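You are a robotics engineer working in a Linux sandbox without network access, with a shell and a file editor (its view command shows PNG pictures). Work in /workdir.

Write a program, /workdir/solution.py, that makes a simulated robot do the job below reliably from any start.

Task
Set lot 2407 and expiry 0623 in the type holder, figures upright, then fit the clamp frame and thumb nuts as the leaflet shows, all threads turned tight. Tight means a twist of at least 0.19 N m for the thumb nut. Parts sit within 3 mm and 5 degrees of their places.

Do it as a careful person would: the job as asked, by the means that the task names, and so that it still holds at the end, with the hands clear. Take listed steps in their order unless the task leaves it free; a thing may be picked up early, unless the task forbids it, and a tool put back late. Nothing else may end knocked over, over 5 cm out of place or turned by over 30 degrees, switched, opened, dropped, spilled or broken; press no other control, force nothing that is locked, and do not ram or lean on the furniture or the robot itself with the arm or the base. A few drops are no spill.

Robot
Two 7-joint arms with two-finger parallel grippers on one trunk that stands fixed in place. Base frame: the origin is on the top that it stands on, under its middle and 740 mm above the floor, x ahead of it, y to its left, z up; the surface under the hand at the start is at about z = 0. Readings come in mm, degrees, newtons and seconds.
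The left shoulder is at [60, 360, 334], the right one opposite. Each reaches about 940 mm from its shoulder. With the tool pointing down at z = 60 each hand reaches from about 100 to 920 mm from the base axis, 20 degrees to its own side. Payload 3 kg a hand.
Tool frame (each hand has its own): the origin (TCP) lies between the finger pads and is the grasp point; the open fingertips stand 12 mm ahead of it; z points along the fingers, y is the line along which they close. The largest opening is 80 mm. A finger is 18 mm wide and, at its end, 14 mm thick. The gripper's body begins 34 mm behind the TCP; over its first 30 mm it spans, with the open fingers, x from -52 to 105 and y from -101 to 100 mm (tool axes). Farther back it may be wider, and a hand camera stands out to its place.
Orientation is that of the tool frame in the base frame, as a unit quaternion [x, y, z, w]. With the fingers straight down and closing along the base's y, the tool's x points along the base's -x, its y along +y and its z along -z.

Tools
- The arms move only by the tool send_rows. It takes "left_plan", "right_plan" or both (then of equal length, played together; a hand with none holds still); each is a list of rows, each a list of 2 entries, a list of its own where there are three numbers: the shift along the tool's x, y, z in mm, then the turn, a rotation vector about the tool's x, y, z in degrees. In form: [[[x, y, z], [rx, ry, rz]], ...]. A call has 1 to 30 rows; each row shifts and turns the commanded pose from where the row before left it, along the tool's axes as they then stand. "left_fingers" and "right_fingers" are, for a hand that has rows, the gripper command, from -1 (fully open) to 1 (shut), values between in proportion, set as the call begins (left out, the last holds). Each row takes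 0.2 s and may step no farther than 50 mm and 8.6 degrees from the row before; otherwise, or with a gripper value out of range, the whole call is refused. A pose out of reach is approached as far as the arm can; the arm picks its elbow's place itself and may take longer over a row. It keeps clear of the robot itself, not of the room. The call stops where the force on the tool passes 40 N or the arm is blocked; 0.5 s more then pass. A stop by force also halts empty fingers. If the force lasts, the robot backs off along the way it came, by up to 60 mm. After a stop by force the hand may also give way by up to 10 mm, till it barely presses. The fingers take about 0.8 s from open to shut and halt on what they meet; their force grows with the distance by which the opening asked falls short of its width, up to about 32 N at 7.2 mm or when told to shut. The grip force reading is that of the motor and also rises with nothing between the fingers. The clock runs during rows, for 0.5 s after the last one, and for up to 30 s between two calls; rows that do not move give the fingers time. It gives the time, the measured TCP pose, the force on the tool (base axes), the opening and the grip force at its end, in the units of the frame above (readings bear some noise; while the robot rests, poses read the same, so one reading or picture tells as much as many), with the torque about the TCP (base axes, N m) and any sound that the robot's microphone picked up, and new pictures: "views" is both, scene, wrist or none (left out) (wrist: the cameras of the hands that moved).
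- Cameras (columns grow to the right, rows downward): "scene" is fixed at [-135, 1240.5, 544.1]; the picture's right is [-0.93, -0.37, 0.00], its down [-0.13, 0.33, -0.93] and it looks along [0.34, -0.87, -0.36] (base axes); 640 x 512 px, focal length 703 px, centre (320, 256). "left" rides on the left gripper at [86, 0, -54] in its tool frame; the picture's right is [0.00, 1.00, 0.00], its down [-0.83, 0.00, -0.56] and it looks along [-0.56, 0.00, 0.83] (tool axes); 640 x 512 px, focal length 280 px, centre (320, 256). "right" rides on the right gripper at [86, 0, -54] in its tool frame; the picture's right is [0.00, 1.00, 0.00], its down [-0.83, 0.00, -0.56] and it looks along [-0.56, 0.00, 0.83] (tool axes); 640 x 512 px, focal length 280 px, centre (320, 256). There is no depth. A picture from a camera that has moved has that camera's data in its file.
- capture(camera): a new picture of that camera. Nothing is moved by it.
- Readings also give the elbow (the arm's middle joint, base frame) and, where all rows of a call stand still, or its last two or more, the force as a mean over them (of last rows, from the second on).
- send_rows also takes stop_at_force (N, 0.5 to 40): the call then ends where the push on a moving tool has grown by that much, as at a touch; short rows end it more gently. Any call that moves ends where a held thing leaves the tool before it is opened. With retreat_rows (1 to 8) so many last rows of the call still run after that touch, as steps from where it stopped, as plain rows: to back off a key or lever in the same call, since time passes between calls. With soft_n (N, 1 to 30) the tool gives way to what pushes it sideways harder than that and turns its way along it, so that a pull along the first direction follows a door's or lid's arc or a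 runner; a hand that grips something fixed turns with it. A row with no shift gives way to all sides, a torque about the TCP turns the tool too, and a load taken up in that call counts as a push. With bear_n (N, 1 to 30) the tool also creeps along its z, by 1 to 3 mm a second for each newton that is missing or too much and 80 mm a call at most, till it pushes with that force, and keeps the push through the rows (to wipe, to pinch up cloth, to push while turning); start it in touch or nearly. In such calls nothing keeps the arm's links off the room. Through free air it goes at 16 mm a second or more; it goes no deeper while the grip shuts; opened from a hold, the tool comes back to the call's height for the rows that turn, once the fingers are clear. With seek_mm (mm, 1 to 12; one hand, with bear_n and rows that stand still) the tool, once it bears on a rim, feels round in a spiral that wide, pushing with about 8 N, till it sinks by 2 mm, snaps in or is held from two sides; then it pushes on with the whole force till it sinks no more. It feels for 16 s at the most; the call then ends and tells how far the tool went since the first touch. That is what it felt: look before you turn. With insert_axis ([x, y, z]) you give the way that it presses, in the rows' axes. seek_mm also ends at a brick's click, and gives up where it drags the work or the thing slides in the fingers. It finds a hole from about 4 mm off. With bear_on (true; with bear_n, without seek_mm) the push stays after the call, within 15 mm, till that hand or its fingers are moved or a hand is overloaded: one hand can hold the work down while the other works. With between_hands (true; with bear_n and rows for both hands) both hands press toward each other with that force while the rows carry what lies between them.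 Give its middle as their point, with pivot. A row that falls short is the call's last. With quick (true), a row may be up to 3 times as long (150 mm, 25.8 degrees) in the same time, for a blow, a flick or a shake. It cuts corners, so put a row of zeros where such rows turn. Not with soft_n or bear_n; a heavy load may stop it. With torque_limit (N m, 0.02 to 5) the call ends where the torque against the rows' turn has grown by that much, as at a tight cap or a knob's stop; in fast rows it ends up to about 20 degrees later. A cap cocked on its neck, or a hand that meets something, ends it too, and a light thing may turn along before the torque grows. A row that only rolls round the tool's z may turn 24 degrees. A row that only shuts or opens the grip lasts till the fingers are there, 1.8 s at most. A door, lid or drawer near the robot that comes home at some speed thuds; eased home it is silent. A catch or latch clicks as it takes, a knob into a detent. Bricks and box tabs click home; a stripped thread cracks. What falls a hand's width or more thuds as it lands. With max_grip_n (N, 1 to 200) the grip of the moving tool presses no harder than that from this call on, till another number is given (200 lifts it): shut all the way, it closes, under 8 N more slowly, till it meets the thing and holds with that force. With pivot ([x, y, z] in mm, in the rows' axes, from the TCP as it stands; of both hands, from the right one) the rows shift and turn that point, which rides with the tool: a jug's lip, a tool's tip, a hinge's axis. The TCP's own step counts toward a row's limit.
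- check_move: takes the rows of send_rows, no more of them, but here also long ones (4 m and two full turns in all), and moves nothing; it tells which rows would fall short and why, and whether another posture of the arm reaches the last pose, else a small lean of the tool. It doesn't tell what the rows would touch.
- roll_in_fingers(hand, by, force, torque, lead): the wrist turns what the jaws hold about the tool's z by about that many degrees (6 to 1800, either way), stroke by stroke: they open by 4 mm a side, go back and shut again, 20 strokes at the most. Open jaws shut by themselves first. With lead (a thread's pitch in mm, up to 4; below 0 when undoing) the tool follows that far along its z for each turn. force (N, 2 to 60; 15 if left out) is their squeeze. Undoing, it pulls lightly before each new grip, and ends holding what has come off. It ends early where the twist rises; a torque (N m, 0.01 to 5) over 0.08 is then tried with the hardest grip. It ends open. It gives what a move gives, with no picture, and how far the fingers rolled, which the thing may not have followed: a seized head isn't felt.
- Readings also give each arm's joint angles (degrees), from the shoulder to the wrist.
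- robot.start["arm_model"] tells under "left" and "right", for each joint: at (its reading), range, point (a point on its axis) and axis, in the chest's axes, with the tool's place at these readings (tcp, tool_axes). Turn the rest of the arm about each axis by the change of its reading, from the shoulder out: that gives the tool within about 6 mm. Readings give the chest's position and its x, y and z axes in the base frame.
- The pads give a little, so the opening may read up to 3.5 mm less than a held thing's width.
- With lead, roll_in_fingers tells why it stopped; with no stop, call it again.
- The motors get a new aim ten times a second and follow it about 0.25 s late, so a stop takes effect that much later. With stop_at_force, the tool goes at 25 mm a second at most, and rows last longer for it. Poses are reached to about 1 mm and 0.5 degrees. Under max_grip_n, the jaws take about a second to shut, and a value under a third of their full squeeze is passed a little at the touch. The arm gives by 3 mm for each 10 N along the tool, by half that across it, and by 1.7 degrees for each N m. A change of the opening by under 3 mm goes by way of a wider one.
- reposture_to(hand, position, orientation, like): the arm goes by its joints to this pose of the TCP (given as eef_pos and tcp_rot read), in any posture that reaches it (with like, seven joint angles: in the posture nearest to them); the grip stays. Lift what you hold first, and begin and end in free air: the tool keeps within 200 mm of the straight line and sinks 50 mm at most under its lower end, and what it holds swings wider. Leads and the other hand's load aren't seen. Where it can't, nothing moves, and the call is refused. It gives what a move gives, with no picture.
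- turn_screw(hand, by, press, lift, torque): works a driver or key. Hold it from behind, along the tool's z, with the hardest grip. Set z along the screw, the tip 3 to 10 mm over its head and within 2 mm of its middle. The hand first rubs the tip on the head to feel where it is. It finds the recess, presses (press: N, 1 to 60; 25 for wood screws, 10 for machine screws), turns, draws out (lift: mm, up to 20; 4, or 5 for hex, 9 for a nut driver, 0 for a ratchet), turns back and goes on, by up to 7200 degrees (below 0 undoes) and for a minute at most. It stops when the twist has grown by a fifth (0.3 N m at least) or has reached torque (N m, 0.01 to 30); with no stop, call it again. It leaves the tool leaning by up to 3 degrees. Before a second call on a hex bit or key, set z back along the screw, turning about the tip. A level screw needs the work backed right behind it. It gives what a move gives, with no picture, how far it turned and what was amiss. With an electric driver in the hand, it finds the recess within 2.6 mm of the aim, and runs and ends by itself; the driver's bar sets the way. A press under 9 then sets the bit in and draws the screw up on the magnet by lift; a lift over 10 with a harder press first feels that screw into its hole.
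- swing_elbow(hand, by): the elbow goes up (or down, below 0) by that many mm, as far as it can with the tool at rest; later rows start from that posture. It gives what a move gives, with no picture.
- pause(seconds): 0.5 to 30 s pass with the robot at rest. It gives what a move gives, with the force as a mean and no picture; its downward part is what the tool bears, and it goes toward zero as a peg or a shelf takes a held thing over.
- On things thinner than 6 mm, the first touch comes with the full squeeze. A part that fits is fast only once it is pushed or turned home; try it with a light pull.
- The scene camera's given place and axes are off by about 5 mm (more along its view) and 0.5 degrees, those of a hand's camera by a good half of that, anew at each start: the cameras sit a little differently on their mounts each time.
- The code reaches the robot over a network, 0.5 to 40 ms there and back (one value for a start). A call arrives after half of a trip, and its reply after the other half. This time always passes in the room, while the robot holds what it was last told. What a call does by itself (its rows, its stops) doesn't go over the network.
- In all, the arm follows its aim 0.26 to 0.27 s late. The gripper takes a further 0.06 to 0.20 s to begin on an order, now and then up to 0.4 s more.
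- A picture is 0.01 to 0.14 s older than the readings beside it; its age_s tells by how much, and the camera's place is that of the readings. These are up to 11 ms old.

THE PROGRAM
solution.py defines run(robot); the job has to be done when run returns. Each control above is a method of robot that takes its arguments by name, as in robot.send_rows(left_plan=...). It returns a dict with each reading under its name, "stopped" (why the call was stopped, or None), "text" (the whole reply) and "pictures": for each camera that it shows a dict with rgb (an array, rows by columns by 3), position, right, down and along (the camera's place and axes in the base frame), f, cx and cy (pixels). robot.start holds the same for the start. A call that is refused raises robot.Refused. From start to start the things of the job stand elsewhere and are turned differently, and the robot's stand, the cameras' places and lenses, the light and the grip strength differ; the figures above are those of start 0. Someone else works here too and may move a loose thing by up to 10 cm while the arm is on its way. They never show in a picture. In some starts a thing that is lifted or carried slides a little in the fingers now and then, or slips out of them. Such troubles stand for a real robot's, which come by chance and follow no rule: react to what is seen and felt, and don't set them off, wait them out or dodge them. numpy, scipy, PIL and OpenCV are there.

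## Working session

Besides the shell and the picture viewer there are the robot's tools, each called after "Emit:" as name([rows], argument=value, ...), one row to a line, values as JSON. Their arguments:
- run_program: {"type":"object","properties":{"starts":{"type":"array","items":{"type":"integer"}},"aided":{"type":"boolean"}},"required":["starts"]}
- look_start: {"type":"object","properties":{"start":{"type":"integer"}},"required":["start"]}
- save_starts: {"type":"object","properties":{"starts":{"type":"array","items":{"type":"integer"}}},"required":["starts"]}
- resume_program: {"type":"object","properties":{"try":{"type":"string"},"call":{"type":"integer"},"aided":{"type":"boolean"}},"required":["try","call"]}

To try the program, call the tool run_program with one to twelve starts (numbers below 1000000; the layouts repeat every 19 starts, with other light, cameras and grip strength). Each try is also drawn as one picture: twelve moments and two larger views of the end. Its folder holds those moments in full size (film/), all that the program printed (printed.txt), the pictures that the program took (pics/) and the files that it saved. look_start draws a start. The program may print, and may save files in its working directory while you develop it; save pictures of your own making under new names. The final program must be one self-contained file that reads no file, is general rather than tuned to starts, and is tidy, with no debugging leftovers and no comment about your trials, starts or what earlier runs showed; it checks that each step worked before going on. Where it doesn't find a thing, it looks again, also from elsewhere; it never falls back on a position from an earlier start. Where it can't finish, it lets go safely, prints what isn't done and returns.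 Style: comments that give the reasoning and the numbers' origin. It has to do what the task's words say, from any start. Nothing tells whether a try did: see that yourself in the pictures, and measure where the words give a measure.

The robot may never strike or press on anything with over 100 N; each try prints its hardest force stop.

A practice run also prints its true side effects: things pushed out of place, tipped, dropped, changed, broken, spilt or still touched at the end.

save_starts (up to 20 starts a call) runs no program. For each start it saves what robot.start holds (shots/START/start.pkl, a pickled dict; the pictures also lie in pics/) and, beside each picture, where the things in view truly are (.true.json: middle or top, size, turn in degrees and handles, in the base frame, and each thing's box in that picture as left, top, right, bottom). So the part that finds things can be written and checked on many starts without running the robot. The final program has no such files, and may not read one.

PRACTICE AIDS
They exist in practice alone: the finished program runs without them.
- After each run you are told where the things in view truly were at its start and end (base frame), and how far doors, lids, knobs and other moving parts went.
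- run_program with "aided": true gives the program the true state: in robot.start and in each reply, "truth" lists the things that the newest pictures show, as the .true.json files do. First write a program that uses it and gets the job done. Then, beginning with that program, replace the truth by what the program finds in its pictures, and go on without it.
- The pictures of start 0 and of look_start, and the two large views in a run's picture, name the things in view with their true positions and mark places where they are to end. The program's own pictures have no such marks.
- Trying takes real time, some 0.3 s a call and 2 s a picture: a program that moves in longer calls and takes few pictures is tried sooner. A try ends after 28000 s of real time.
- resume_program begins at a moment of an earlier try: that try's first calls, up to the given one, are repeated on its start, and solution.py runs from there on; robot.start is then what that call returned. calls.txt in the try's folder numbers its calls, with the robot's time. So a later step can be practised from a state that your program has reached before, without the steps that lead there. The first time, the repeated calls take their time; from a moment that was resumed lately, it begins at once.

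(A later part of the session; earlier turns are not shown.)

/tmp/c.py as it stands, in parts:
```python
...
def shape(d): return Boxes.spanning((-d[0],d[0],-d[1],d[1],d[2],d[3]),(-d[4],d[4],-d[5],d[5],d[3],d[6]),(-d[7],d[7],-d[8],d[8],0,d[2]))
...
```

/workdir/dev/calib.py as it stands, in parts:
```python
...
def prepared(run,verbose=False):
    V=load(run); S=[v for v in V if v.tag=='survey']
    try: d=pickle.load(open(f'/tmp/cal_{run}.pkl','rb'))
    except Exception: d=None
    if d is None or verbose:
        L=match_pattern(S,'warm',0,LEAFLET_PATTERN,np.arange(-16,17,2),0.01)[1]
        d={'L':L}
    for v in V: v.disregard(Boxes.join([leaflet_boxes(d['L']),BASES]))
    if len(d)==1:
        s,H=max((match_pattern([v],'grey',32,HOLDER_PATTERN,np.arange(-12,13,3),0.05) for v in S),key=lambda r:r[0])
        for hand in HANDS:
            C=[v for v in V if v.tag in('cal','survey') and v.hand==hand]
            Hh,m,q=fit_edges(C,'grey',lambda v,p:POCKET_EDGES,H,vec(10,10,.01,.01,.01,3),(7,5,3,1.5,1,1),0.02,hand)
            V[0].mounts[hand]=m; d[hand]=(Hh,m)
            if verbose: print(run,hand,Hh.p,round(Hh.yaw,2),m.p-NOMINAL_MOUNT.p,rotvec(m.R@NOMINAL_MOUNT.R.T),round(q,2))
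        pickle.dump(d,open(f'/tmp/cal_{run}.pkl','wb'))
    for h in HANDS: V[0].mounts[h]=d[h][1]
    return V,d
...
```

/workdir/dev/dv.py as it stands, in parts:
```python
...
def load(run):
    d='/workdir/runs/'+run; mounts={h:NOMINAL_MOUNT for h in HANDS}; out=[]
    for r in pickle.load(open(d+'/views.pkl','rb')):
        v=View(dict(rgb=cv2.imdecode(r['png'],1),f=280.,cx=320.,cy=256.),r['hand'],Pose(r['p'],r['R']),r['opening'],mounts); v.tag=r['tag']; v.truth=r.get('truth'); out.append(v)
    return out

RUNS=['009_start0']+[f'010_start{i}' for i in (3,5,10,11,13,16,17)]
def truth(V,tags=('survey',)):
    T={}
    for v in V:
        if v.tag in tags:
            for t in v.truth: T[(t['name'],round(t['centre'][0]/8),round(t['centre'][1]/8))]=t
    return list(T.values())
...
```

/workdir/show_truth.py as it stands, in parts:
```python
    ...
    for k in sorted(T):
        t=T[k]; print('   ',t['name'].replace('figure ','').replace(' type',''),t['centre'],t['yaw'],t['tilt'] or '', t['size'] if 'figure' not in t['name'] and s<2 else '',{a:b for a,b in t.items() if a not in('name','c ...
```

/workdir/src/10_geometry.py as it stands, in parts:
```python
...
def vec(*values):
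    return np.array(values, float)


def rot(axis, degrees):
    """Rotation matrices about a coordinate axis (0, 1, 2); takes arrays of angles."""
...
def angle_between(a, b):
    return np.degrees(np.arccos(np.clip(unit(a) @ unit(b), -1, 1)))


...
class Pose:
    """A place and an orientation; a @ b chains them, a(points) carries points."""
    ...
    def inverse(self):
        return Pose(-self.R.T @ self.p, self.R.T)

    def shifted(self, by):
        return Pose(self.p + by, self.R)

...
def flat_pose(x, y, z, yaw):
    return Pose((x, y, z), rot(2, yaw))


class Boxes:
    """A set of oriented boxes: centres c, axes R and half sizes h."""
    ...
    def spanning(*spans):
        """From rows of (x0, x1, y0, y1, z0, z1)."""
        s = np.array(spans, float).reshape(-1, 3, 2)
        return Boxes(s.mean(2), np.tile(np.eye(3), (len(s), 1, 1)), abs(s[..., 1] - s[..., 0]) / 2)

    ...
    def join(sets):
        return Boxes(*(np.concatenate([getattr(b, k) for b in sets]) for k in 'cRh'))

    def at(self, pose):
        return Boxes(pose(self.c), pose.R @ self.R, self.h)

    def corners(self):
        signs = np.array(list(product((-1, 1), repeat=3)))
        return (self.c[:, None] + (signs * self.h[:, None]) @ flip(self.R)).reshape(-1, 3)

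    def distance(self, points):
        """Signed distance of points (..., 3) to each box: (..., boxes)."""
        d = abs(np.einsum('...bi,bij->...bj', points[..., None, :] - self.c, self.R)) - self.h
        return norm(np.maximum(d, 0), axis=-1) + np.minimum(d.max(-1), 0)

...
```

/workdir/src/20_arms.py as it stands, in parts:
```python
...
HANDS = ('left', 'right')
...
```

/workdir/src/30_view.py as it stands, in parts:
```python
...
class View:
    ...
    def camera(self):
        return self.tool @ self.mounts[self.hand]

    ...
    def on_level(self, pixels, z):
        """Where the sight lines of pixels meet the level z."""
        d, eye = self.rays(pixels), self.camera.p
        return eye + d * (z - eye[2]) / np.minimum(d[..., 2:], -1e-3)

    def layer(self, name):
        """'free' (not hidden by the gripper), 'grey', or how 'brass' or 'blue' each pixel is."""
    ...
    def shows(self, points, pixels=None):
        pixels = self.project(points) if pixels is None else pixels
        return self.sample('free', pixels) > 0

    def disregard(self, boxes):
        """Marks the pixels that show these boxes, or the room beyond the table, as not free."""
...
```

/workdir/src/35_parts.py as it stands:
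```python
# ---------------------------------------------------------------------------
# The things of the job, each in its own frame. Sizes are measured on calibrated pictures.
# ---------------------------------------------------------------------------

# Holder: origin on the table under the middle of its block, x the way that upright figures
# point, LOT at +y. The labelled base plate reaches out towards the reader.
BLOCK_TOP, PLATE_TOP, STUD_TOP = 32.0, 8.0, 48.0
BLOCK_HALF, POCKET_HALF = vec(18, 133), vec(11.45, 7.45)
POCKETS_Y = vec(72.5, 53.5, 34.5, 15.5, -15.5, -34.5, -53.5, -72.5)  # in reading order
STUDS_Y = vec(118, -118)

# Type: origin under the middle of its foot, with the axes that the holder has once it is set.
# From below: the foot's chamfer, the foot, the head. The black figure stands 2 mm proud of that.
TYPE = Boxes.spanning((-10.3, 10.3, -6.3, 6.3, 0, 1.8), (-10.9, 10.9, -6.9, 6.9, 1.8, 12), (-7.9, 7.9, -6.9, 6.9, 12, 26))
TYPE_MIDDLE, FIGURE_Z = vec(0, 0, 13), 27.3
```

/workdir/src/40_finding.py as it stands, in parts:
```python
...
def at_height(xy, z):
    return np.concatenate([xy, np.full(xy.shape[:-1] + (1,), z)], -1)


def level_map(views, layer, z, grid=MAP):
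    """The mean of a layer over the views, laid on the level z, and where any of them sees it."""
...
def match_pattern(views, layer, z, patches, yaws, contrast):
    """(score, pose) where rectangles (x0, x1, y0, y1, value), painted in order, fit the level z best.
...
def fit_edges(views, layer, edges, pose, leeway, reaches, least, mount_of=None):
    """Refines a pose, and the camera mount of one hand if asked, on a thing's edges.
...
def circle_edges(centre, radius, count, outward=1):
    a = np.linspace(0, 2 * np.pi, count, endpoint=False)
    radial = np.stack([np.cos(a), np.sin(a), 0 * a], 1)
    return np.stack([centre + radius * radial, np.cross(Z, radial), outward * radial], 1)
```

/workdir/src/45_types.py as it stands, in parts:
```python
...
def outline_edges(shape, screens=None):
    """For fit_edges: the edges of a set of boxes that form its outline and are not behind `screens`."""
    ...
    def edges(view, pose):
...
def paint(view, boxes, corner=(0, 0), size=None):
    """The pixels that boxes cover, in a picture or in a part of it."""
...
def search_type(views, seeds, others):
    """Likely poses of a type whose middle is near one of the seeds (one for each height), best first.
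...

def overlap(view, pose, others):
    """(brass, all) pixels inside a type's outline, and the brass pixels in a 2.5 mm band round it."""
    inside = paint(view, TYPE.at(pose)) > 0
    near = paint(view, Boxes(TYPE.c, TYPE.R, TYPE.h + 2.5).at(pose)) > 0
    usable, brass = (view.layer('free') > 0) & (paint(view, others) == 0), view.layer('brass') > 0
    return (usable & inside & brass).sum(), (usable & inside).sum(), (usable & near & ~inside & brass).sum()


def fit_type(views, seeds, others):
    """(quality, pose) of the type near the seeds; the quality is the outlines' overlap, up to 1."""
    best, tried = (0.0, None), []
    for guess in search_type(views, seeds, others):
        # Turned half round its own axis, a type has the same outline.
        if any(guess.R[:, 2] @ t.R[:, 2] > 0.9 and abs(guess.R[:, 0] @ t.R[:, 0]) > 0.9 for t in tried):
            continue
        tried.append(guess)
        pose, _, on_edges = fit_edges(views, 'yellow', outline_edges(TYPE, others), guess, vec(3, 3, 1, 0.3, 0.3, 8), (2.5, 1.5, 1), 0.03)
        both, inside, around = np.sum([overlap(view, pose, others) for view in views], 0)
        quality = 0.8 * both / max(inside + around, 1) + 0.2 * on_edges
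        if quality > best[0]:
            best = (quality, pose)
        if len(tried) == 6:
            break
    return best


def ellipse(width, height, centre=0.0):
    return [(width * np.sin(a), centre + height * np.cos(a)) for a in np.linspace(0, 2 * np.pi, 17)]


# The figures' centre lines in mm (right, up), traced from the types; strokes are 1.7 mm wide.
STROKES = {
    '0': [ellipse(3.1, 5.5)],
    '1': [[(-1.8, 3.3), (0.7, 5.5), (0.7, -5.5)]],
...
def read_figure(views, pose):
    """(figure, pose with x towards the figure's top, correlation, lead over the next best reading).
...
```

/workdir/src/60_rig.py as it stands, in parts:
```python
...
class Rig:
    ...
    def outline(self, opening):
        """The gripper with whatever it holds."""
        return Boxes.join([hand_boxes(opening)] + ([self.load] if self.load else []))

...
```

View /tmp/v/a.png

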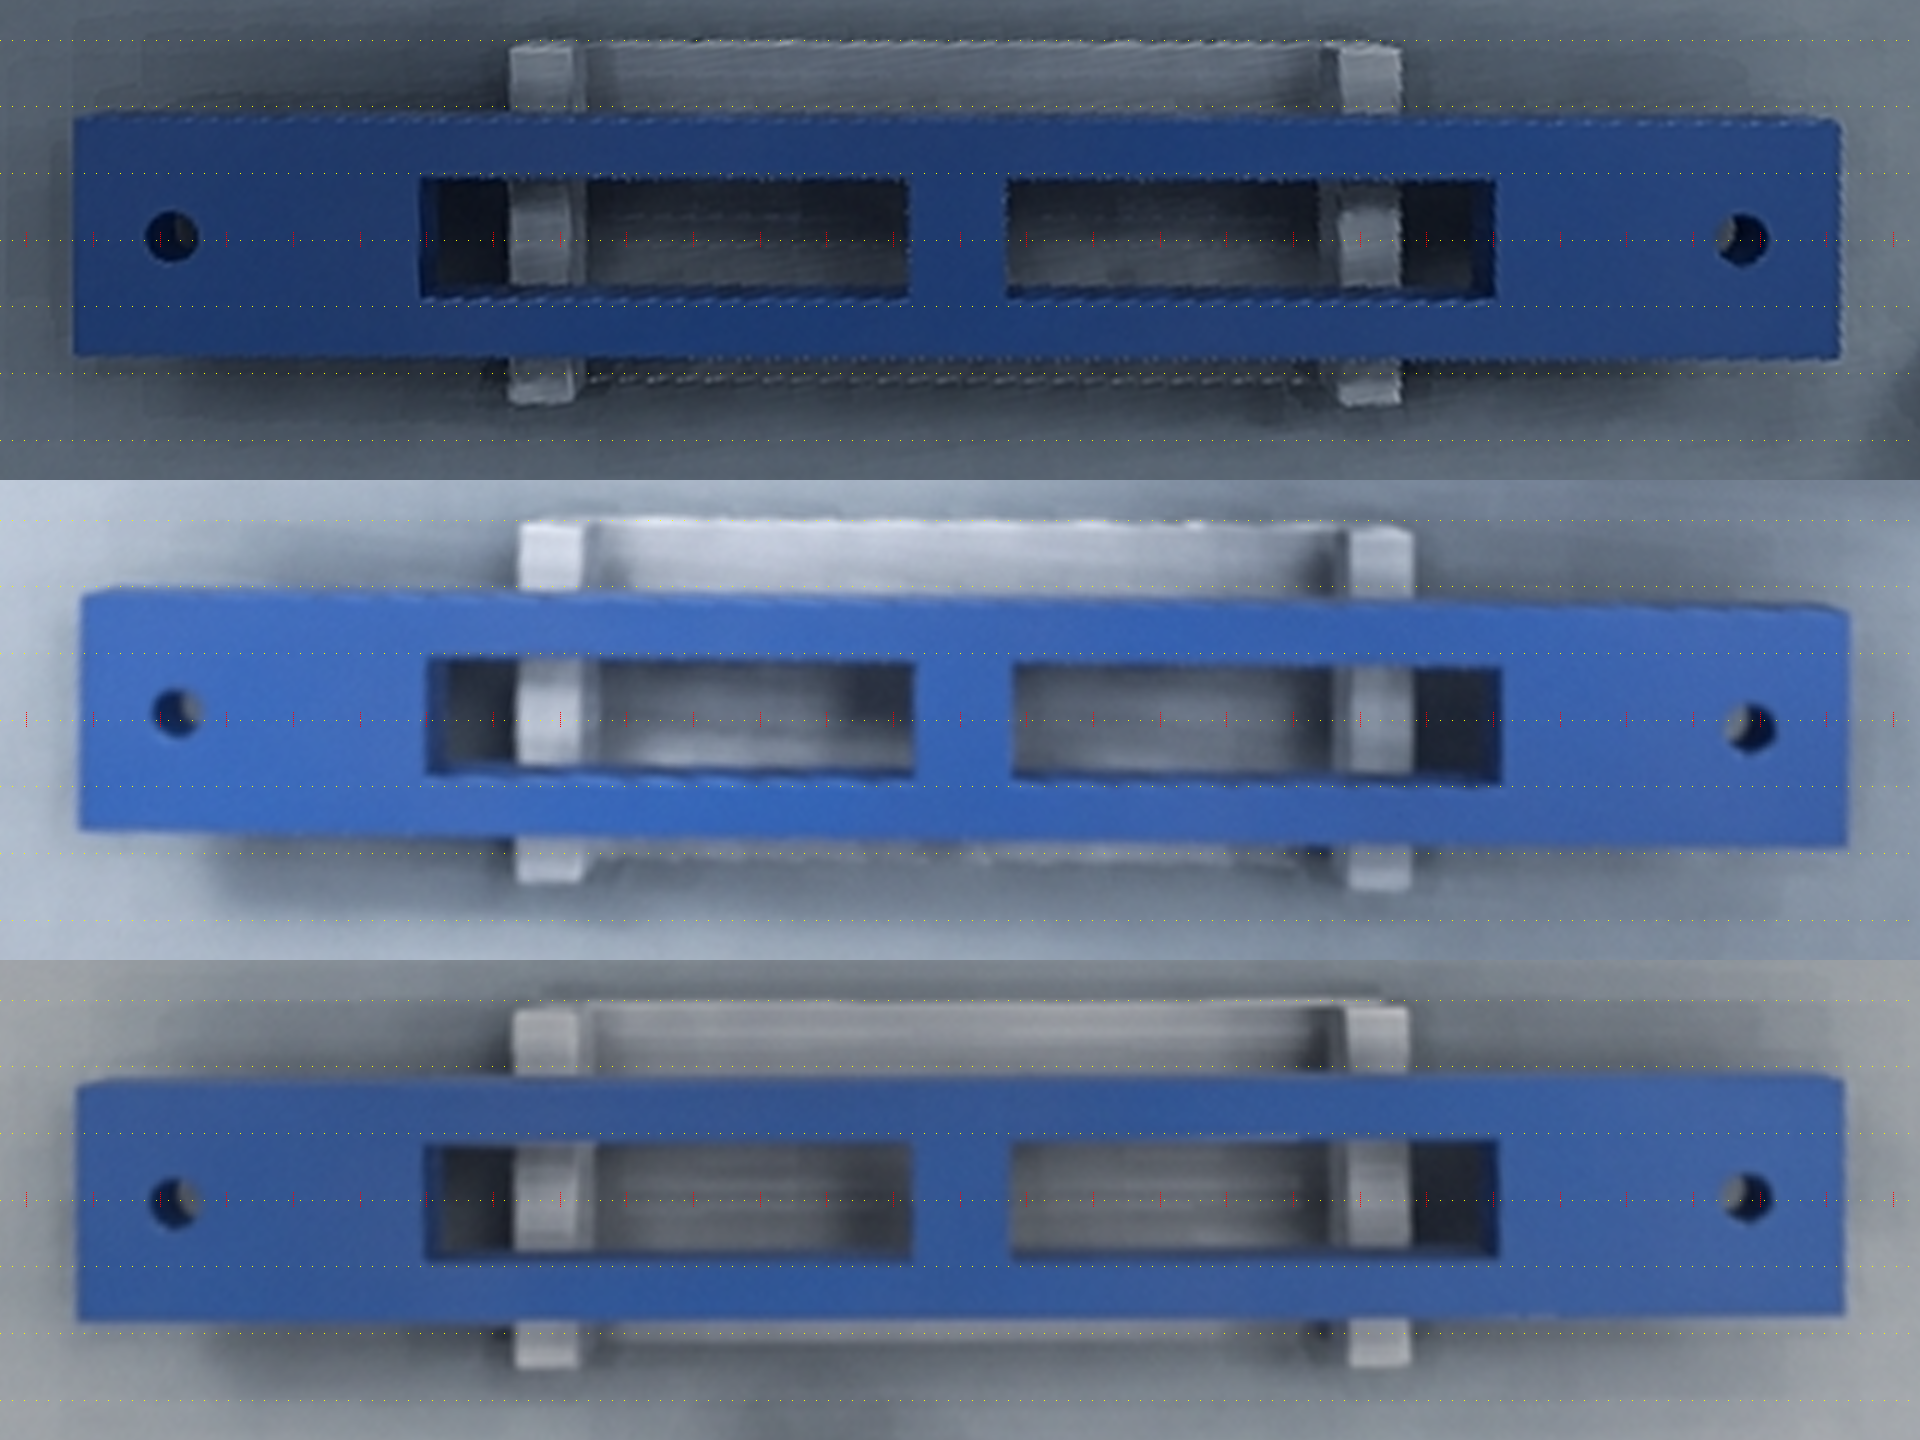

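```bash
cd /workdir && cat >> src/35_parts.py <<'E'

# Thumb nut: origin under its collar. The knurl is 26 mm across, with a flat top of 24 mm.
NUT = Boxes.spanning((-7, 7, -7, 7, 0, 7), (-12, 12, -12, 12, 7, 18))
NUT_HEIGHT, NUT_MIDDLE = 18.0, vec(0, 0, 12)

# Clamp frame: origin under its middle. Two rails and three bars leave a window for each group of heads.
FRAME_THICKNESS = 8.0
FRAME = Boxes.spanning(*((x0, x1, y0, y1, 0, FRAME_THICKNESS) for x0, x1, y0, y1 in (
    (-17.9, -8.9, -132.9, 132.9), (8.9, 17.9, -132.9, 132.9),
    (-8.9, 8.9, -132.9, -80.6), (-8.9, 8.9, -7.4, 7.4), (-8.9, 8.9, 80.6, 132.9))))

E
cat > src/48_nuts.py <<'E'
# ---------------------------------------------------------------------------
# Finding thumb nuts. They are as grey as the table, so it is done by the hole in their flat top.
# ---------------------------------------------------------------------------

def ring(inner, outer):
    """An averaging kernel for maps of one pixel a millimetre."""
    radius = np.hypot(*np.mgrid[-16:17, -16:17])
    inside = (radius >= inner) & (radius < outer)
    return (inside / inside.sum()).astype(np.float32)


def nut_places(view, z=NUT_HEIGHT):
    """Where a view shows a darker spot in an even grey disc, if that lies on the level z."""
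    grid = cv2.resize(MAP, None, fx=MAP_STEP, fy=MAP_STEP)
    grey, seen = level_map([view], 'grey', z, grid)
    colour = abs(level_map([view], 'warm', z, grid)[0])
    hole, face = cv2.filter2D(grey, -1, ring(0, 2.3)), cv2.filter2D(grey, -1, ring(4.5, 7))
    # A gradient from a highlight may run across the face; what counts is unevenness on a smaller scale.
    uneven = cv2.filter2D(abs(grey - cv2.GaussianBlur(grey, (0, 0), 1.5)), -1, ring(6, 9))
    score = (face - hole - 6 * uneven) / (face + 0.05)
    score[(cv2.filter2D(seen.astype(np.float32), -1, ring(0, 10)) < 0.99) | (cv2.filter2D(colour, -1, ring(0, 10)) > 0.08)] = 0
    peaks = (score > 0.04) & (score == cv2.dilate(score, np.ones((15, 15))))
    return [(s, p) for s, p in zip(score[peaks], at_height(grid[peaks], z))]
E
cat > /tmp/e.py <<'E'
import sys,time; sys.path.insert(0,'/workdir/dev')
from calib import *
for run in RUNS:
    V,d=prepared(run); out=[]; fp=[]; t0=time.time()
    for v in V:
        if v.tag!='survey': continue
        N=[vec(*t['centre'][:2],18) for t in v.truth if 'nut' in t['name']]
        c=nut_places(v)
        for n in N:
            if v.shows(n): out.append(round(float(max([s for s,p in c if norm(p-n)<4],default=0)),2))
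        fp+=[(round(float(s),2),p[:2].round().astype(int).tolist()) for s,p in c if all(norm(p-n)>4 for n in N)]
    print(run,out,len(fp),sorted(fp)[::-1][:6],round(time.time()-t0,1))
E
python /tmp/e.py
```

```text
009_start0 [0.31, 0.26, 0.63, 0.58, 0.6, 0.61] 351 [(0.32, [380, 346]), (0.32, [378, 344]), (0.3, [400, 346]), (0.3, [350, 508]), (0.3, [330, 508]), (0.29, [348, 508])] 3.2
010_start3 [0.39, 0.29, 0.44] 482 [(0.29, [330, 256]), (0.29, [330, 132]), (0.29, [330, 96]), (0.28, [350, 158]), (0.28, [330, 226]), (0.28, [172, 64])] 3.5
010_start5 [0.36, 0.27, 0.43, 0.24, 0.53, 0.28] 434 [(0.32, [330, 324]), (0.31, [380, 324]), (0.31, [330, 230]), (0.3, [328, 354]), (0.3, [252, -64]), (0.29, [350, 326])] 3.3
010_start10 [0.48, 0.57, 0.51, 0.59, 0.44, 0.38, 0.57] 416 [(0.33, [380, 306]), (0.33, [252, -116]), (0.32, [380, 276]), (0.32, [332, 306]), (0.31, [332, 276]), (0.31, [332, 182])] 3.4
010_start11 [0.0, 0.07, 0.19, 0.47, 0.37] 385 [(0.32, [380, 346]), (0.32, [330, 476]), (0.31, [330, 414]), (0.3, [330, 382]), (0.3, [252, 128]), (0.29, [254, 174])] 3.4
010_start13 [0.35, 0.18, 0.51, 0.57, 0.33, 0.61, 0.57] 392 [(0.33, [328, 196]), (0.32, [332, 324]), (0.31, [330, 324]), (0.3, [332, 230]), (0.29, [332, 260]), (0.29, [332, 198])] 2.7
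010_start16 [0.45, 0.44, 0.74, 0.47, 0.35, 0.53, 0.0] 432 [(0.33, [252, -116]), (0.31, [378, 210]), (0.31, [350, 306]), (0.3, [332, 306]), (0.3, [332, 274]), (0.3, [328, 210])] 2.7
010_start17 [0.42, 0.53, 0.54, 0.43, 0.44, 0.62, 0.0] 401 [(0.32, [332, 306]), (0.32, [332, 274]), (0.32, [328, 208]), (0.31, [376, 208]), (0.3, [398, 232]), (0.3, [380, 274])] 3.2
```

```bash
cd /workdir && cat > src/48_nuts.py <<'E'
# ---------------------------------------------------------------------------
# Finding thumb nuts. They are as grey as the table, so it is done by the direction of edges.
# ---------------------------------------------------------------------------

FINE_MAP = cv2.resize(MAP, None, fx=MAP_STEP, fy=MAP_STEP)


def roundness(field, order, radius):
    """How well a field of directions (complex; doubled angles for order 2) follows circles of a radius."""
    x, y = np.mgrid[-16:17, -16:17]
    weight = np.exp(-(np.hypot(x, y) - radius) ** 2 / 0.8)
    kernel = weight / weight.sum() * np.exp(1j * order * np.arctan2(y, x))
    return sum(cv2.filter2D(part(field).astype(np.float32), -1, part(kernel)) for part in (np.real, np.imag))


def nut_places(view, z=NUT_HEIGHT):
    """(score, place) where a view shows a round dark hole in a round face, if that lies on the level z."""
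    grey, seen = level_map([view], 'grey', z, FINE_MAP)
    dx, dy = np.gradient(np.log(grey + 0.1))
    slope = (dx + 1j * dy) * cv2.erode(seen.astype(np.uint8), np.ones((3, 3)))
    direction = slope / (abs(slope) + 0.01)
    hole, rim = roundness(direction, 1, 3.2), roundness(direction * slope / (abs(slope) + 1e-9), 2, 12.3)
    score = np.sqrt(np.maximum(hole, 0) * np.maximum(rim, 0))
    peaks = (score > 0.3) & (score == cv2.dilate(score, np.ones((15, 15))))
    return [(s, p) for s, p in zip(score[peaks], at_height(FINE_MAP[peaks], z))]
E
python /tmp/e.py
```

```text
009_start0 [0.63, 0.7, 0.77, 0.89, 0.92, 0.8] 212 [(0.57, [452, 362]), (0.57, [184, 486]), (0.56, [342, 342]), (0.55, [398, 268]), (0.55, [262, 216]), (0.5, [390, 340])] 2.1
010_start3 [0.67, 0.81, 0.9] 278 [(0.58, [208, -106]), (0.58, [208, -126]), (0.56, [208, -54]), (0.55, [206, -146]), (0.55, [178, -58]), (0.53, [298, 96])] 2.1
010_start5 [0.79, 0.77, 0.58, 0.79, 0.91, 0.76] 261 [(0.57, [394, 284]), (0.57, [114, 64]), (0.54, [296, 422]), (0.54, [260, 42]), (0.53, [396, 288]), (0.53, [262, -22])] 1.9
010_start10 [0.71, 0.75, 0.75, 0.77, 0.9, 0.78, 0.93] 278 [(0.62, [342, 148]), (0.59, [386, -156]), (0.57, [480, 220]), (0.55, [590, -446]), (0.54, [366, 60]), (0.53, [360, 94])] 2.0
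010_start11 [0.93, 0.57, 0.6, 0.92, 0.67] 222 [(0.63, [148, -200]), (0.57, [342, 342]), (0.55, [394, 444]), (0.54, [374, 278]), (0.53, [448, 166]), (0.53, [190, 294])] 2.5
010_start13 [0.82, 0.81, 0.94, 0.9, 0.81, 0.92, 0.74] 266 [(0.63, [86, -92]), (0.58, [348, 288]), (0.58, [296, 288]), (0.56, [452, 270]), (0.55, [322, -130]), (0.55, [208, 40])] 2.0
010_start16 [0.75, 0.82, 0.79, 0.8, 0.8, 0.84, 0.64] 273 [(0.59, [342, 148]), (0.58, [362, -122]), (0.58, [348, -174]), (0.57, [362, 16]), (0.53, [344, -164]), (0.52, [338, 312])] 2.4
010_start17 [0.75, 0.88, 0.81, 0.9, 0.79, 0.9, 0.63] 268 [(0.58, [348, -78]), (0.58, [144, -136]), (0.54, [394, 232]), (0.54, [342, 148]), (0.54, [144, -102]), (0.53, [262, -22])] 2.8
```

```bash
cd /workdir && python - <<'E'
s=open('/workdir/src/48_nuts.py').read()
s=s[:s.index("def nut_places")]+'''def nut_places(views, z=NUT_HEIGHT):
    """(score, place), best first, where the views show a dark hole in an even round face on the level z."""
    total, count = np.zeros((2,) + FINE_MAP.shape[:2], np.float32)
    for view in views:
        grey, seen = level_map([view], 'grey', z, FINE_MAP)
        dx, dy = np.gradient(np.log(grey + 0.1))
        slope = (dx + 1j * dy) * cv2.erode(seen.astype(np.uint8), np.ones((3, 3)))
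        strength = abs(slope) / (abs(slope) + 0.01)
        direction = slope / (abs(slope) + 1e-9)
        hole, rim = roundness(strength * direction, 1, 3.2), roundness(strength * direction ** 2, 2, 12.3)
        busy = roundness(abs(slope) / (abs(slope) + 0.05), 0, 8)
        whole = cv2.erode(seen.astype(np.uint8), np.ones((17, 17)))
        total += whole * cv2.dilate(np.sqrt(np.maximum(hole, 0) * np.maximum(rim, 0)) - busy, np.ones((2, 2)))
        count += whole
    score = total / (count + 0.2)
    peaks = (score > 0.2) & (score == cv2.dilate(score, np.ones((25, 25))))
    return sorted(zip(score[peaks], at_height(FINE_MAP[peaks], z)), key=lambda found: -found[0])
'''
open('/workdir/src/48_nuts.py','w').write(s)
E
cat > /tmp/e.py <<'E'
import sys,time; sys.path.insert(0,'/workdir/dev')
from calib import *
for run in RUNS:
    V,d=prepared(run); S=[v for v in V if v.tag=='survey']; N=[vec(*t['centre'][:2],18) for t in truth(V) if 'nut' in t['name']]
    print(run,[(round(float(s),2),'NUT' if any(norm(p-n)<4 for n in N) else p[:2].round().astype(int).tolist()) for s,p in nut_places(S)[:6]],N if len(N)!=2 else '')
    out=[];fp=[]
    for v in V:
        if v.tag not in('survey','close'): continue
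        N=[vec(*t['centre'][:2],18) for t in v.truth if 'nut' in t['name']]; c=nut_places([v])
        out+=[round(float(max([s for s,p in c if norm(p-n)<4],default=0)),2) for n in N if v.shows(n) and norm(v.camera.p-n)<350]
        fp+=[(round(float(s),2),p[:2].round().astype(int).tolist()) for s,p in c if all(norm(p-n)>4 for n in N)]
    print('     ',sorted(out),sorted(fp)[::-1][:4])
E
python /tmp/e.py
```

```text
009_start0 [(0.69, 'NUT'), (0.69, 'NUT'), (0.66, 'NUT')] 
      [0.0, 0.4, 0.4, 0.44, 0.45, 0.47, 0.51, 0.54, 0.54, 0.58, 0.59, 0.59, 0.59, 0.59, 0.7] []
010_start3 [(0.66, 'NUT'), (0.66, 'NUT'), (0.61, 'NUT'), (0.61, 'NUT'), (0.61, 'NUT'), (0.61, 'NUT')] 
      [0.0, 0.46, 0.55, 0.56, 0.61, 0.69] [(0.21, [356, 88]), (0.21, [356, 88]), (0.21, [354, 88]), (0.21, [354, 88])]
010_start5 [(0.66, 'NUT'), (0.66, 'NUT'), (0.65, 'NUT'), (0.65, 'NUT')] 
      [0.0, 0.34, 0.38, 0.48, 0.48, 0.5, 0.55, 0.58, 0.58, 0.6, 0.6, 0.6, 0.61, 0.65, 0.7, 0.74] [(0.24, [412, -122]), (0.24, [412, -122]), (0.24, [410, -122]), (0.24, [410, -122])]
010_start10 [(0.72, 'NUT'), (0.66, 'NUT')] 
      [0.26, 0.3, 0.37, 0.44, 0.44, 0.47, 0.48, 0.55, 0.58, 0.59, 0.6, 0.61, 0.66, 0.67, 0.7] [(0.21, [406, 186]), (0.21, [406, 186]), (0.21, [404, 186]), (0.21, [404, 186])]
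010_start11 [(0.63, 'NUT'), (0.63, 'NUT'), (0.63, 'NUT'), (0.63, 'NUT'), (0.57, 'NUT')] 
      [0.33, 0.38, 0.42, 0.43, 0.47, 0.53, 0.68, 0.72] [(0.21, [420, 52]), (0.21, [420, 52]), (0.21, [420, 52]), (0.21, [420, 52])]
010_start13 [(0.74, 'NUT'), (0.74, 'NUT'), (0.7, 'NUT')] 
      [0.38, 0.45, 0.46, 0.49, 0.53, 0.55, 0.56, 0.6, 0.6, 0.62, 0.65, 0.7, 0.71, 0.73] [(0.24, [358, 196]), (0.24, [358, 196]), (0.24, [358, 194]), (0.24, [358, 194])]
010_start16 [(0.71, 'NUT'), (0.7, 'NUT')] 
      [0.0, 0.0, 0.44, 0.44, 0.46, 0.46, 0.52, 0.55, 0.55, 0.56, 0.58, 0.59, 0.61, 0.61, 0.63, 0.64, 0.64] []
010_start17 [(0.74, 'NUT'), (0.67, 'NUT')] 
      [0.41, 0.48, 0.49, 0.49, 0.49, 0.52, 0.56, 0.58, 0.59, 0.59, 0.6, 0.61, 0.63, 0.64, 0.66] [(0.23, [408, 312]), (0.23, [408, 312]), (0.23, [408, 312]), (0.23, [408, 312])]
```

```bash
cd /workdir && python - <<'E'
s=open('/workdir/src/45_types.py').read()
old=s[s.index("def overlap("):s.index("def ellipse(")]
new='''def overlap(view, pose, others):
    """(brass, all) pixels inside a type's outline, and the brass pixels in a 2.5 mm band round it."""
    inside = paint(view, TYPE.at(pose)) > 0
    near = paint(view, Boxes(TYPE.c, TYPE.R, TYPE.h + 2.5).at(pose)) > 0
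    usable, brass = (view.layer('free') > 0) & (paint(view, others) == 0), view.layer('brass') > 0
    return (usable & inside & brass).sum(), (usable & inside).sum(), (usable & near & ~inside & brass).sum()


def refine_type(views, pose, leeway, others, reaches=(2.5, 1.5, 1)):
    """(quality, pose) after a fit of the outline. A true fit scores 0.75 to 0.9."""
    pose, _, on_edges = fit_edges(views, 'yellow', outline_edges(TYPE, others), pose, leeway, reaches, 0.03)
    both, inside, around = np.sum([overlap(view, pose, others) for view in views], 0)
    return 0.8 * both / max(inside + around, 1) + 0.2 * on_edges, pose


def fit_type(views, seeds, others):
    """(quality, pose) of the type near the seeds, however it lies."""
    fits, tried = [], []
    for guess in search_type(views, seeds, others):
        # Turned half round its own axis, a type has the same outline.
        if any(guess.R[:, 2] @ t.R[:, 2] > 0.9 and abs(guess.R[:, 0] @ t.R[:, 0]) > 0.9 for t in tried):
            continue
        tried.append(guess)
        quality, pose = refine_type(views, guess, vec(3, 3, 1.5, 0.01, 0.01, 8), others)
        # Upright and upside down can look alike in outline; a legible figure settles it.
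        figure, _, likeness, _ = read_figure(views, pose)
        fits.append((quality + (0.3 * np.clip(likeness - 0.7, -0.2, 0.2) if figure else 0), quality, pose))
        if len(fits) == 6:
            break
    return max(fits, key=lambda fit: fit[0])[1:]


'''
open('/workdir/src/45_types.py','w').write(s.replace(old,new))
s=open('/workdir/src/48_nuts.py').read()
s=s.replace("total += whole * cv2.dilate(np.sqrt(np.maximum(hole, 0) * np.maximum(rim, 0)) - busy, np.ones((2, 2)))","total += whole * (np.sqrt(np.maximum(hole, 0) * np.maximum(rim, 0)) - busy)")
s+='''

NUT_EDGES = np.concatenate([circle_edges(NUT_HEIGHT * Z, 3.2, 24), circle_edges(NUT_HEIGHT * Z, 12.1, 24, -1)])


def refine_nut(views, pose, leeway):
    """(quality, pose) after a fit of the hole's edge and of those parts of the rim that stand out."""
    pose, _, quality = fit_edges(views, 'grey', lambda view, pose: NUT_EDGES, pose, leeway, (2, 1.2, 0.8), 0.015)
    return quality, pose
'''
open('/workdir/src/48_nuts.py','w').write(s)
E
cat >> src/35_parts.py <<'E'
SHAPES = {'type': TYPE, 'nut': NUT, 'frame': FRAME}
MIDDLES = {'type': TYPE_MIDDLE, 'nut': NUT_MIDDLE, 'frame': vec(0, 0, FRAME_THICKNESS / 2)}

HOLDER = Boxes.spanning((-52, 28, -148, 148, 0, PLATE_TOP), (-18, 18, -133, 133, 0, BLOCK_TOP),
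                        *((-3, 3, y - 3, y + 3, 0, STUD_TOP) for y in STUDS_Y),
                        *((x - 6, x + 6, y - 6, y + 6, 0, 13) for x in (-42, 18) for y in (-138, 138)))  # screws
BOARD = Boxes.spanning((-48, 48, -98, 98, 0, 13))
FRAME_REST = Boxes.spanning((-28, 28, -70, 70, 0, 5), (-28, 28, -70, -57, 0, 14), (-28, 28, 57, 70, 0, 14))
# The leaflet's origin is the middle of its lower edge; it is 420 by 297 mm and leans back by 27 degrees.
LEAFLET = Boxes.spanning((-2, 150, -213, 213, -70, 300)).at(Pose((0, 0, 0), rot(1, 27)))
ARM_BASES = Boxes.spanning(*((-100, 135, s * 260, s * 460, 0, 45) for s in (-1, 1)))
# Heights at which a part can rest: table, plate or board socket, board, frame rest, pocket, block.
LEVELS = vec(0, PLATE_TOP, 13, 14, POCKET_FLOOR, BLOCK_TOP)


E
sed -i 's/^BLOCK_TOP, PLATE_TOP, STUD_TOP = 32.0, 8.0, 48.0/PLATE_TOP, POCKET_FLOOR, BLOCK_TOP, STUD_TOP = 8.0, 20.0, 32.0, 48.0/' src/35_parts.py
cat > src/50_scene.py <<'E'
# ---------------------------------------------------------------------------
# What is where on the table.
# ---------------------------------------------------------------------------

NOTHING = Boxes.spanning((0, 1, 0, 1, -101, -100))
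ON_ITS_LEVEL = vec(3, 3, 0.01, 0.01, 0.01, 5)  # leeway of a part that may only have slid


class Part:
    def __init__(self, kind, pose, figure=None):
        self.kind, self.pose, self.figure = kind, pose, figure
        self.placed = False

    @property
    def middle(self):
        return self.pose(MIDDLES[self.kind])

    @property
    def upright(self):
        return self.pose.R[2, 2] > 0.97

    def boxes(self):
        return SHAPES[self.kind].at(self.pose)


def settled(kind, pose):
    """The pose, brought down or up to the level that the part is evidently resting on."""
    drops = LEVELS - SHAPES[kind].at(pose).corners()[:, 2].min()
    drop = drops[abs(drops).argmin()]
    return pose.shifted(drop * Z) if abs(drop) < 2.5 else pose


class Scene:
    def __init__(self):
        # Until they are found, room is left for the leaflet along the back and low things anywhere.
        self.fixed = {'table': Boxes.spanning((-200, 900, -900, 900, -50, 0)),
                      'wall': Boxes.spanning((715, 800, -900, 900, 0, 900)),
                      'bases': ARM_BASES,
                      'leaflet': Boxes(LEAFLET.c, LEAFLET.R, LEAFLET.h * (1, 3, 1)).at(Pose((425, 0, 0))),
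                      'unknown': Boxes.spanning((50, 600, -600, 600, 0, 50))}
        self.holder = self.board = None
        self.parts = []  # those that are not in a hand

    def room(self, without=None):
        return Boxes.join(list(self.fixed.values()) + [p.boxes() for p in self.parts if p is not without])

    def brass(self, without=None):
        return Boxes.join([NOTHING] + [p.boxes() for p in self.parts if p.kind == 'type' and p is not without])

    def screens(self, without=None):
        """What may hide a part or be taken for a piece of it."""
        return Boxes.join([NOTHING] + [p.boxes() for p in self.parts if p is not without])

    def loose(self, kind):
        return [p for p in self.parts if p.kind == kind and not p.placed]

    def prepare(self, view):
        """The leaflet pictures the same parts, so it is masked out of every view."""
        view.disregard(Boxes.join([self.fixed['leaflet'], ARM_BASES]))
        return view

    def find_leaflet(self, views):
        score, pose = match_pattern(views, 'warm', 0, LEAFLET_PATTERN, np.arange(-20, 21, 2), 0.01)
        if score > 0.6:
            self.fixed['leaflet'] = LEAFLET.at(pose)
        return score > 0.6

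    def find_holder(self, views):
        # View by view: before calibration the views disagree by more than a pocket's wall.
        score, pose = max((match_pattern([view], 'grey', BLOCK_TOP, HOLDER_PATTERN, np.arange(-18, 19, 3), 0.05)
                           for view in views), key=lambda found: found[0])
        if score > 0.7:
            self.holder = pose
        return score > 0.7

    def find_board(self, views):
        score, pose = match_pattern(views, 'grey', 13, BOARD_PATTERN, np.arange(-20, 21, 2), 0.05)
        if score > 0.5:
            self.board, self.fixed['board'] = pose, BOARD.at(pose)

    def find_frame(self, views):
        """Replaces what is known of the frame by what these views show of it."""
        self.parts = [p for p in self.parts if p.kind != 'frame']
        found = [match_pattern(views, 'blue', z + FRAME_THICKNESS, FRAME_PATTERN, np.arange(-90, 90, 4), 0.05) + (z,)
                 for z in (14, 0, BLOCK_TOP)]
        score, pose, z = max(found, key=lambda f: f[0])
        if score < 0.5:
            return
        quality, pose = self.refine_frame(views, pose.shifted(z * Z), vec(3, 3, 3, 2, 2, 3), (6, 4, 2, 1))
        if quality > 0.4:
            self.parts.append(Part('frame', pose))
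            if 'rest' not in self.fixed:
                self.fixed['rest'] = FRAME_REST.at(flat_pose(*pose.p[:2], 0, pose.yaw))

    def refine_frame(self, views, pose, leeway, reaches):
        screens = Boxes.join([self.brass()] + [p.boxes() for p in self.parts if p.kind == 'nut'])
        pose, _, quality = fit_edges(views, 'blue', outline_edges(FRAME, screens), pose, leeway, reaches, 0.03)
        return quality, pose

    def find_types(self, views):
        """Adds a type for each patch of brass that no known one accounts for."""
        for view in reversed(views):
            dismissed = np.zeros(view.rgb.shape[:2], bool)
            while True:
                known = cv2.dilate(paint(view, self.brass()), np.ones((7, 7))) > 0
                fresh = (view.layer('brass') * view.layer('free') > 0) & ~known & ~dismissed
                depth = cv2.distanceTransform(fresh.astype(np.uint8), cv2.DIST_L2, 3)
                if depth.max() < 3.5:
                    break
                pixel = vec(*np.unravel_index(depth.argmax(), depth.shape)[::-1])
                if not self.add_type(views, view, pixel, depth.max()):
                    labels = ndimage.label(fresh)[0]
                    dismissed |= labels == labels[int(pixel[1]), int(pixel[0])]
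                rows, columns = np.ogrid[:fresh.shape[0], :fresh.shape[1]]
                dismissed |= np.hypot(columns - pixel[0], rows - pixel[1]) <= depth.max()

    def add_type(self, views, view, pixel, radius):
        seeds = np.array([view.on_level(pixel, z) for z in (13, 7, 10, *range(15, 50, 3))])
        if not 3 < radius * norm(seeds[0] - view.camera.p) / view.f < 22:
            return False
        supports = Boxes.join([boxes for name, boxes in self.fixed.items() if name not in ('unknown', 'leaflet')]
                              + [p.boxes() for p in self.parts if p.kind == 'frame'])
        seeds = seeds[supports.distance(seeds).min(1) < 14.5]
        seeing = [v for v in views if v is view or v.shows(seeds[0])]
        quality, pose = fit_type(seeing, seeds, self.brass())
        if quality < 0.6 and len(seeing) > 1:  # it may have been moved between the pictures
            seeing = [view]
            quality, pose = fit_type(seeing, seeds, self.brass())
        if quality < 0.6 or self.brass().distance(pose(TYPE_MIDDLE)).min() < 3:
            return False
        part = Part('type', refine_type(seeing, settled('type', pose), ON_ITS_LEVEL, self.brass(), (1,))[1])
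        self.read(part, seeing)
        self.parts.append(part)
        return True

    @staticmethod
    def read(part, views):
        # True readings correlate by 0.87 or more and lead by 0.1 or more.
        figure, pose, likeness, lead = read_figure(views, part.pose)
        sure = likeness > 0.75 and lead > 0.04
        if sure:
            part.figure, part.pose = figure, pose
        return sure

    def find_nuts(self, views):
        for score, place in nut_places(views):
            if score > 0.3 and self.screens().distance(place - 6 * Z).min() > 5:
                quality, pose = refine_nut(views, Pose(place - NUT_HEIGHT * Z), vec(2, 2, 0.01, 0.01, 0.01, 0.01))
                if quality > 0.3:
                    self.parts.append(Part('nut', pose))

    def in_board(self, part):
        return self.board is not None and (abs(self.board.inverse()(part.middle)[:2]) < BOARD.h[0, :2]).all()

    def pocket(self, slot):
        return self.holder @ Pose((0, POCKETS_Y[slot], POCKET_FLOOR))


E
cat > /tmp/f.py <<'E'
import sys,time; sys.path.insert(0,'/workdir/dev')
from calib import *
names='zero one two three four five six seven eight'.split()
for run in RUNS:
    V=load(run); d=pickle.load(open(f'/tmp/cal_{run}.pkl','rb')); S=[v for v in V if v.tag=='survey']; t0=time.time()
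    for h in HANDS: V[0].mounts[h]=d[h][1]
    sc=Scene(); sc.find_leaflet(S); [sc.prepare(v) for v in S]; sc.holder=d['left'][0]; sc.fixed['holder']=HOLDER.at(sc.holder); del sc.fixed['unknown']
    sc.find_board(S); sc.find_types(S); sc.find_frame(S); sc.find_nuts(S)
    T=truth(V); print(run,round(time.time()-t0,1),'board',sc.board and sc.board.p[:2])
    for t in T:
        if not any(k in t['name'] for k in('figure','nut','clamp')): continue
        c=vec(*t['centre']); p=min(sc.parts,key=lambda p:norm(p.middle-c)); p.hit=1
        want=str(names.index(t['name'].split()[1])) if 'figure' in t['name'] else None
        e=norm(p.middle[:2]-c[:2]); dz=p.boxes().corners()[:,2].min()-max(t['foot_top_z'][0],0)
        if e>1.6 or abs(dz)>.1 or p.figure!=want or abs(angle_between(p.pose.R[:,2],Z)-t['tilt'])>3: print('   ',t['name'],c,t['tilt'],'->',p.kind,p.figure,p.middle,round(dz,2),round(angle_between(p.pose.R[:,2],Z),1))
    for p in sc.parts:
        if not hasattr(p,'hit'): print('   EXTRA',p.kind,p.middle,p.figure)
E
python /tmp/f.py
```

```text
009_start0 27.2 board [366. 426.]
    blue clamp frame [ 445. -112.   18.] 0 -> frame None [ 444.97 -112.37   17.61] -0.63 0.4
    figure eight type [340. 345.  22.] 0 -> type 8 [340.17 344.89  26.  ] 5.0 0.0
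010_start3 32.0 board [316. 176.]
    blue clamp frame [ 300. -331.   18.] 0 -> frame None [ 300.16 -330.97   18.23] -0.14 0.6
    figure eight type [290.  95.  22.] 0 -> type None [289.55  94.77  26.  ] 5.0 0.0
   EXTRA type [584.34 388.3   10.45] None
   EXTRA type [586.62 419.69  10.45] None
   EXTRA type [614.9  457.92   7.61] None
   EXTRA type [601.58 406.6   13.41] None
   EXTRA type [588.16 449.96  14.9 ] None
010_start5 25.2 board [366. 276.]
    blue clamp frame [ 413. -237.   18.] 0 -> frame None [ 413.64 -237.03   17.8 ] -0.45 0.6
    figure five type [340. 291.  22.] 0 -> type None [339.83 291.64  26.  ] 5.0 0.0
    figure eight type [340. 195.  22.] 0 -> type None [339.72 194.42  26.  ] 5.0 0.0
   EXTRA type [644.33 499.63  14.9 ] None
010_start10 25.0 board [366. 226.]
    figure zero type [307.  30.   7.] 90 -> type None [306.41  30.49   6.9 ] 0.0 90.0
    figure six type [187. -35.   7.] 90 -> type None [187.62 -35.69   6.9 ] 0.0 90.0
    blue clamp frame [ 348. -353.   18.] 0 -> frame None [ 347.48 -353.38   18.7 ] 0.26 0.9
010_start11 24.6 board [366. 426.]
    figure two type [190. 146.   7.] 90 -> type None [190.94 145.73   6.9 ] 0.0 90.0
    blue clamp frame [353. -49.  18.] 0 -> frame None [352.95 -49.47  18.11] -0.39 0.5
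    figure one type [390. 441.  22.] 0 -> type 1 [390.88 443.91   7.72] -13.28 0.0
    figure eight type [340. 345.  22.] 0 -> type 8 [339.52 344.76  26.  ] 5.0 0.0
    figure five type [340. 441.  22.] 0 -> type 5 [339.02 442.52  13.  ] -8.0 0.0
010_start13 27.6 board [316. 276.]
    figure zero type [168. 191.  10.] 102 -> type None [168.98 190.45  10.45] -0.0 102.0
    figure six type [217. 269.   7.] 90 -> type None [217.89 268.97   6.9 ] 0.0 90.0
    blue clamp frame [ 327. -293.   18.] 0 -> frame None [ 326.9  -293.28   17.56] -1.67 0.6
   EXTRA type [585.98 486.52  14.9 ] None
010_start16 28.1 board [366. 226.]
    blue clamp frame [ 312. -322.   18.] 0 -> frame None [ 312.29 -322.65   17.18] -1.7 1.5
    figure eight type [340. 145.  22.] 0 -> type None [340.16 144.52  26.  ] 5.0 0.0
010_start17 29.5 board [366. 226.]
    figure four type [190. 105.   7.] 90 -> type None [190.11 104.19   6.9 ] 0.0 90.0
   EXTRA type [634.72 442.67  10.45] None
```

```bash
cd /workdir && cat > /tmp/g.py <<'E'
import sys,time; sys.path.insert(0,'/workdir/dev')
from calib import *
for run in RUNS:
    V=load(run); d=pickle.load(open(f'/tmp/cal_{run}.pkl','rb')); S=[v for v in V if v.tag=='survey']; out={'brush':[],'figure':[]}
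    for v in S:
        free=v.layer('free'); rgb = cv2.GaussianBlur(v.rgb.astype(np.float32), (0, 0), 0.7) + 1
        some = rgb[::4, ::4][free[::4, ::4] > 0]; rgb /= np.median(some / some.mean(1, keepdims=True), 0) * np.median(some.mean(1))
        for t in v.truth:
            for k in out:
                if k in t['name']:
                    m=(paint(v,Boxes(np.zeros((1,3)),np.eye(3)[None],np.array([t['size']])/2).at(flat_pose(*t['centre'],t['yaw'])))>0)&(v.layer('warm')>.125)&(free>0)
                    r,g,b=rgb[m].T; out[k]+=list((r-g)/(r-b))
    print(run,{k:np.percentile(a,[1,10,50,90,99]) for k,a in out.items() if len(a)})
E
python /tmp/g.py
```

```text
009_start0 {'brush': array([0.48, 0.49, 0.5 , 0.52, 0.53]), 'figure': array([0.24, 0.28, 0.32, 0.35, 0.38])}
010_start3 {'brush': array([0.47, 0.47, 0.48, 0.5 , 0.52]), 'figure': array([0.24, 0.28, 0.31, 0.33, 0.36])}
010_start5 {'brush': array([0.48, 0.48, 0.49, 0.5 , 0.52]), 'figure': array([0.24, 0.27, 0.31, 0.34, 0.37])}
010_start10 {'brush': array([0.48, 0.49, 0.49, 0.51, 0.53]), 'figure': array([0.25, 0.28, 0.32, 0.35, 0.38])}
010_start11 {'figure': array([0.26, 0.29, 0.33, 0.36, 0.39])}
010_start13 {'brush': array([0.48, 0.48, 0.49, 0.51, 0.52]), 'figure': array([0.24, 0.28, 0.31, 0.35, 0.39])}
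010_start16 {'brush': array([0.48, 0.49, 0.5 , 0.51, 0.53]), 'figure': array([0.24, 0.27, 0.32, 0.34, 0.37])}
010_start17 {'brush': array([0.48, 0.49, 0.5 , 0.51, 0.53]), 'figure': array([0.25, 0.28, 0.32, 0.35, 0.37])}
```

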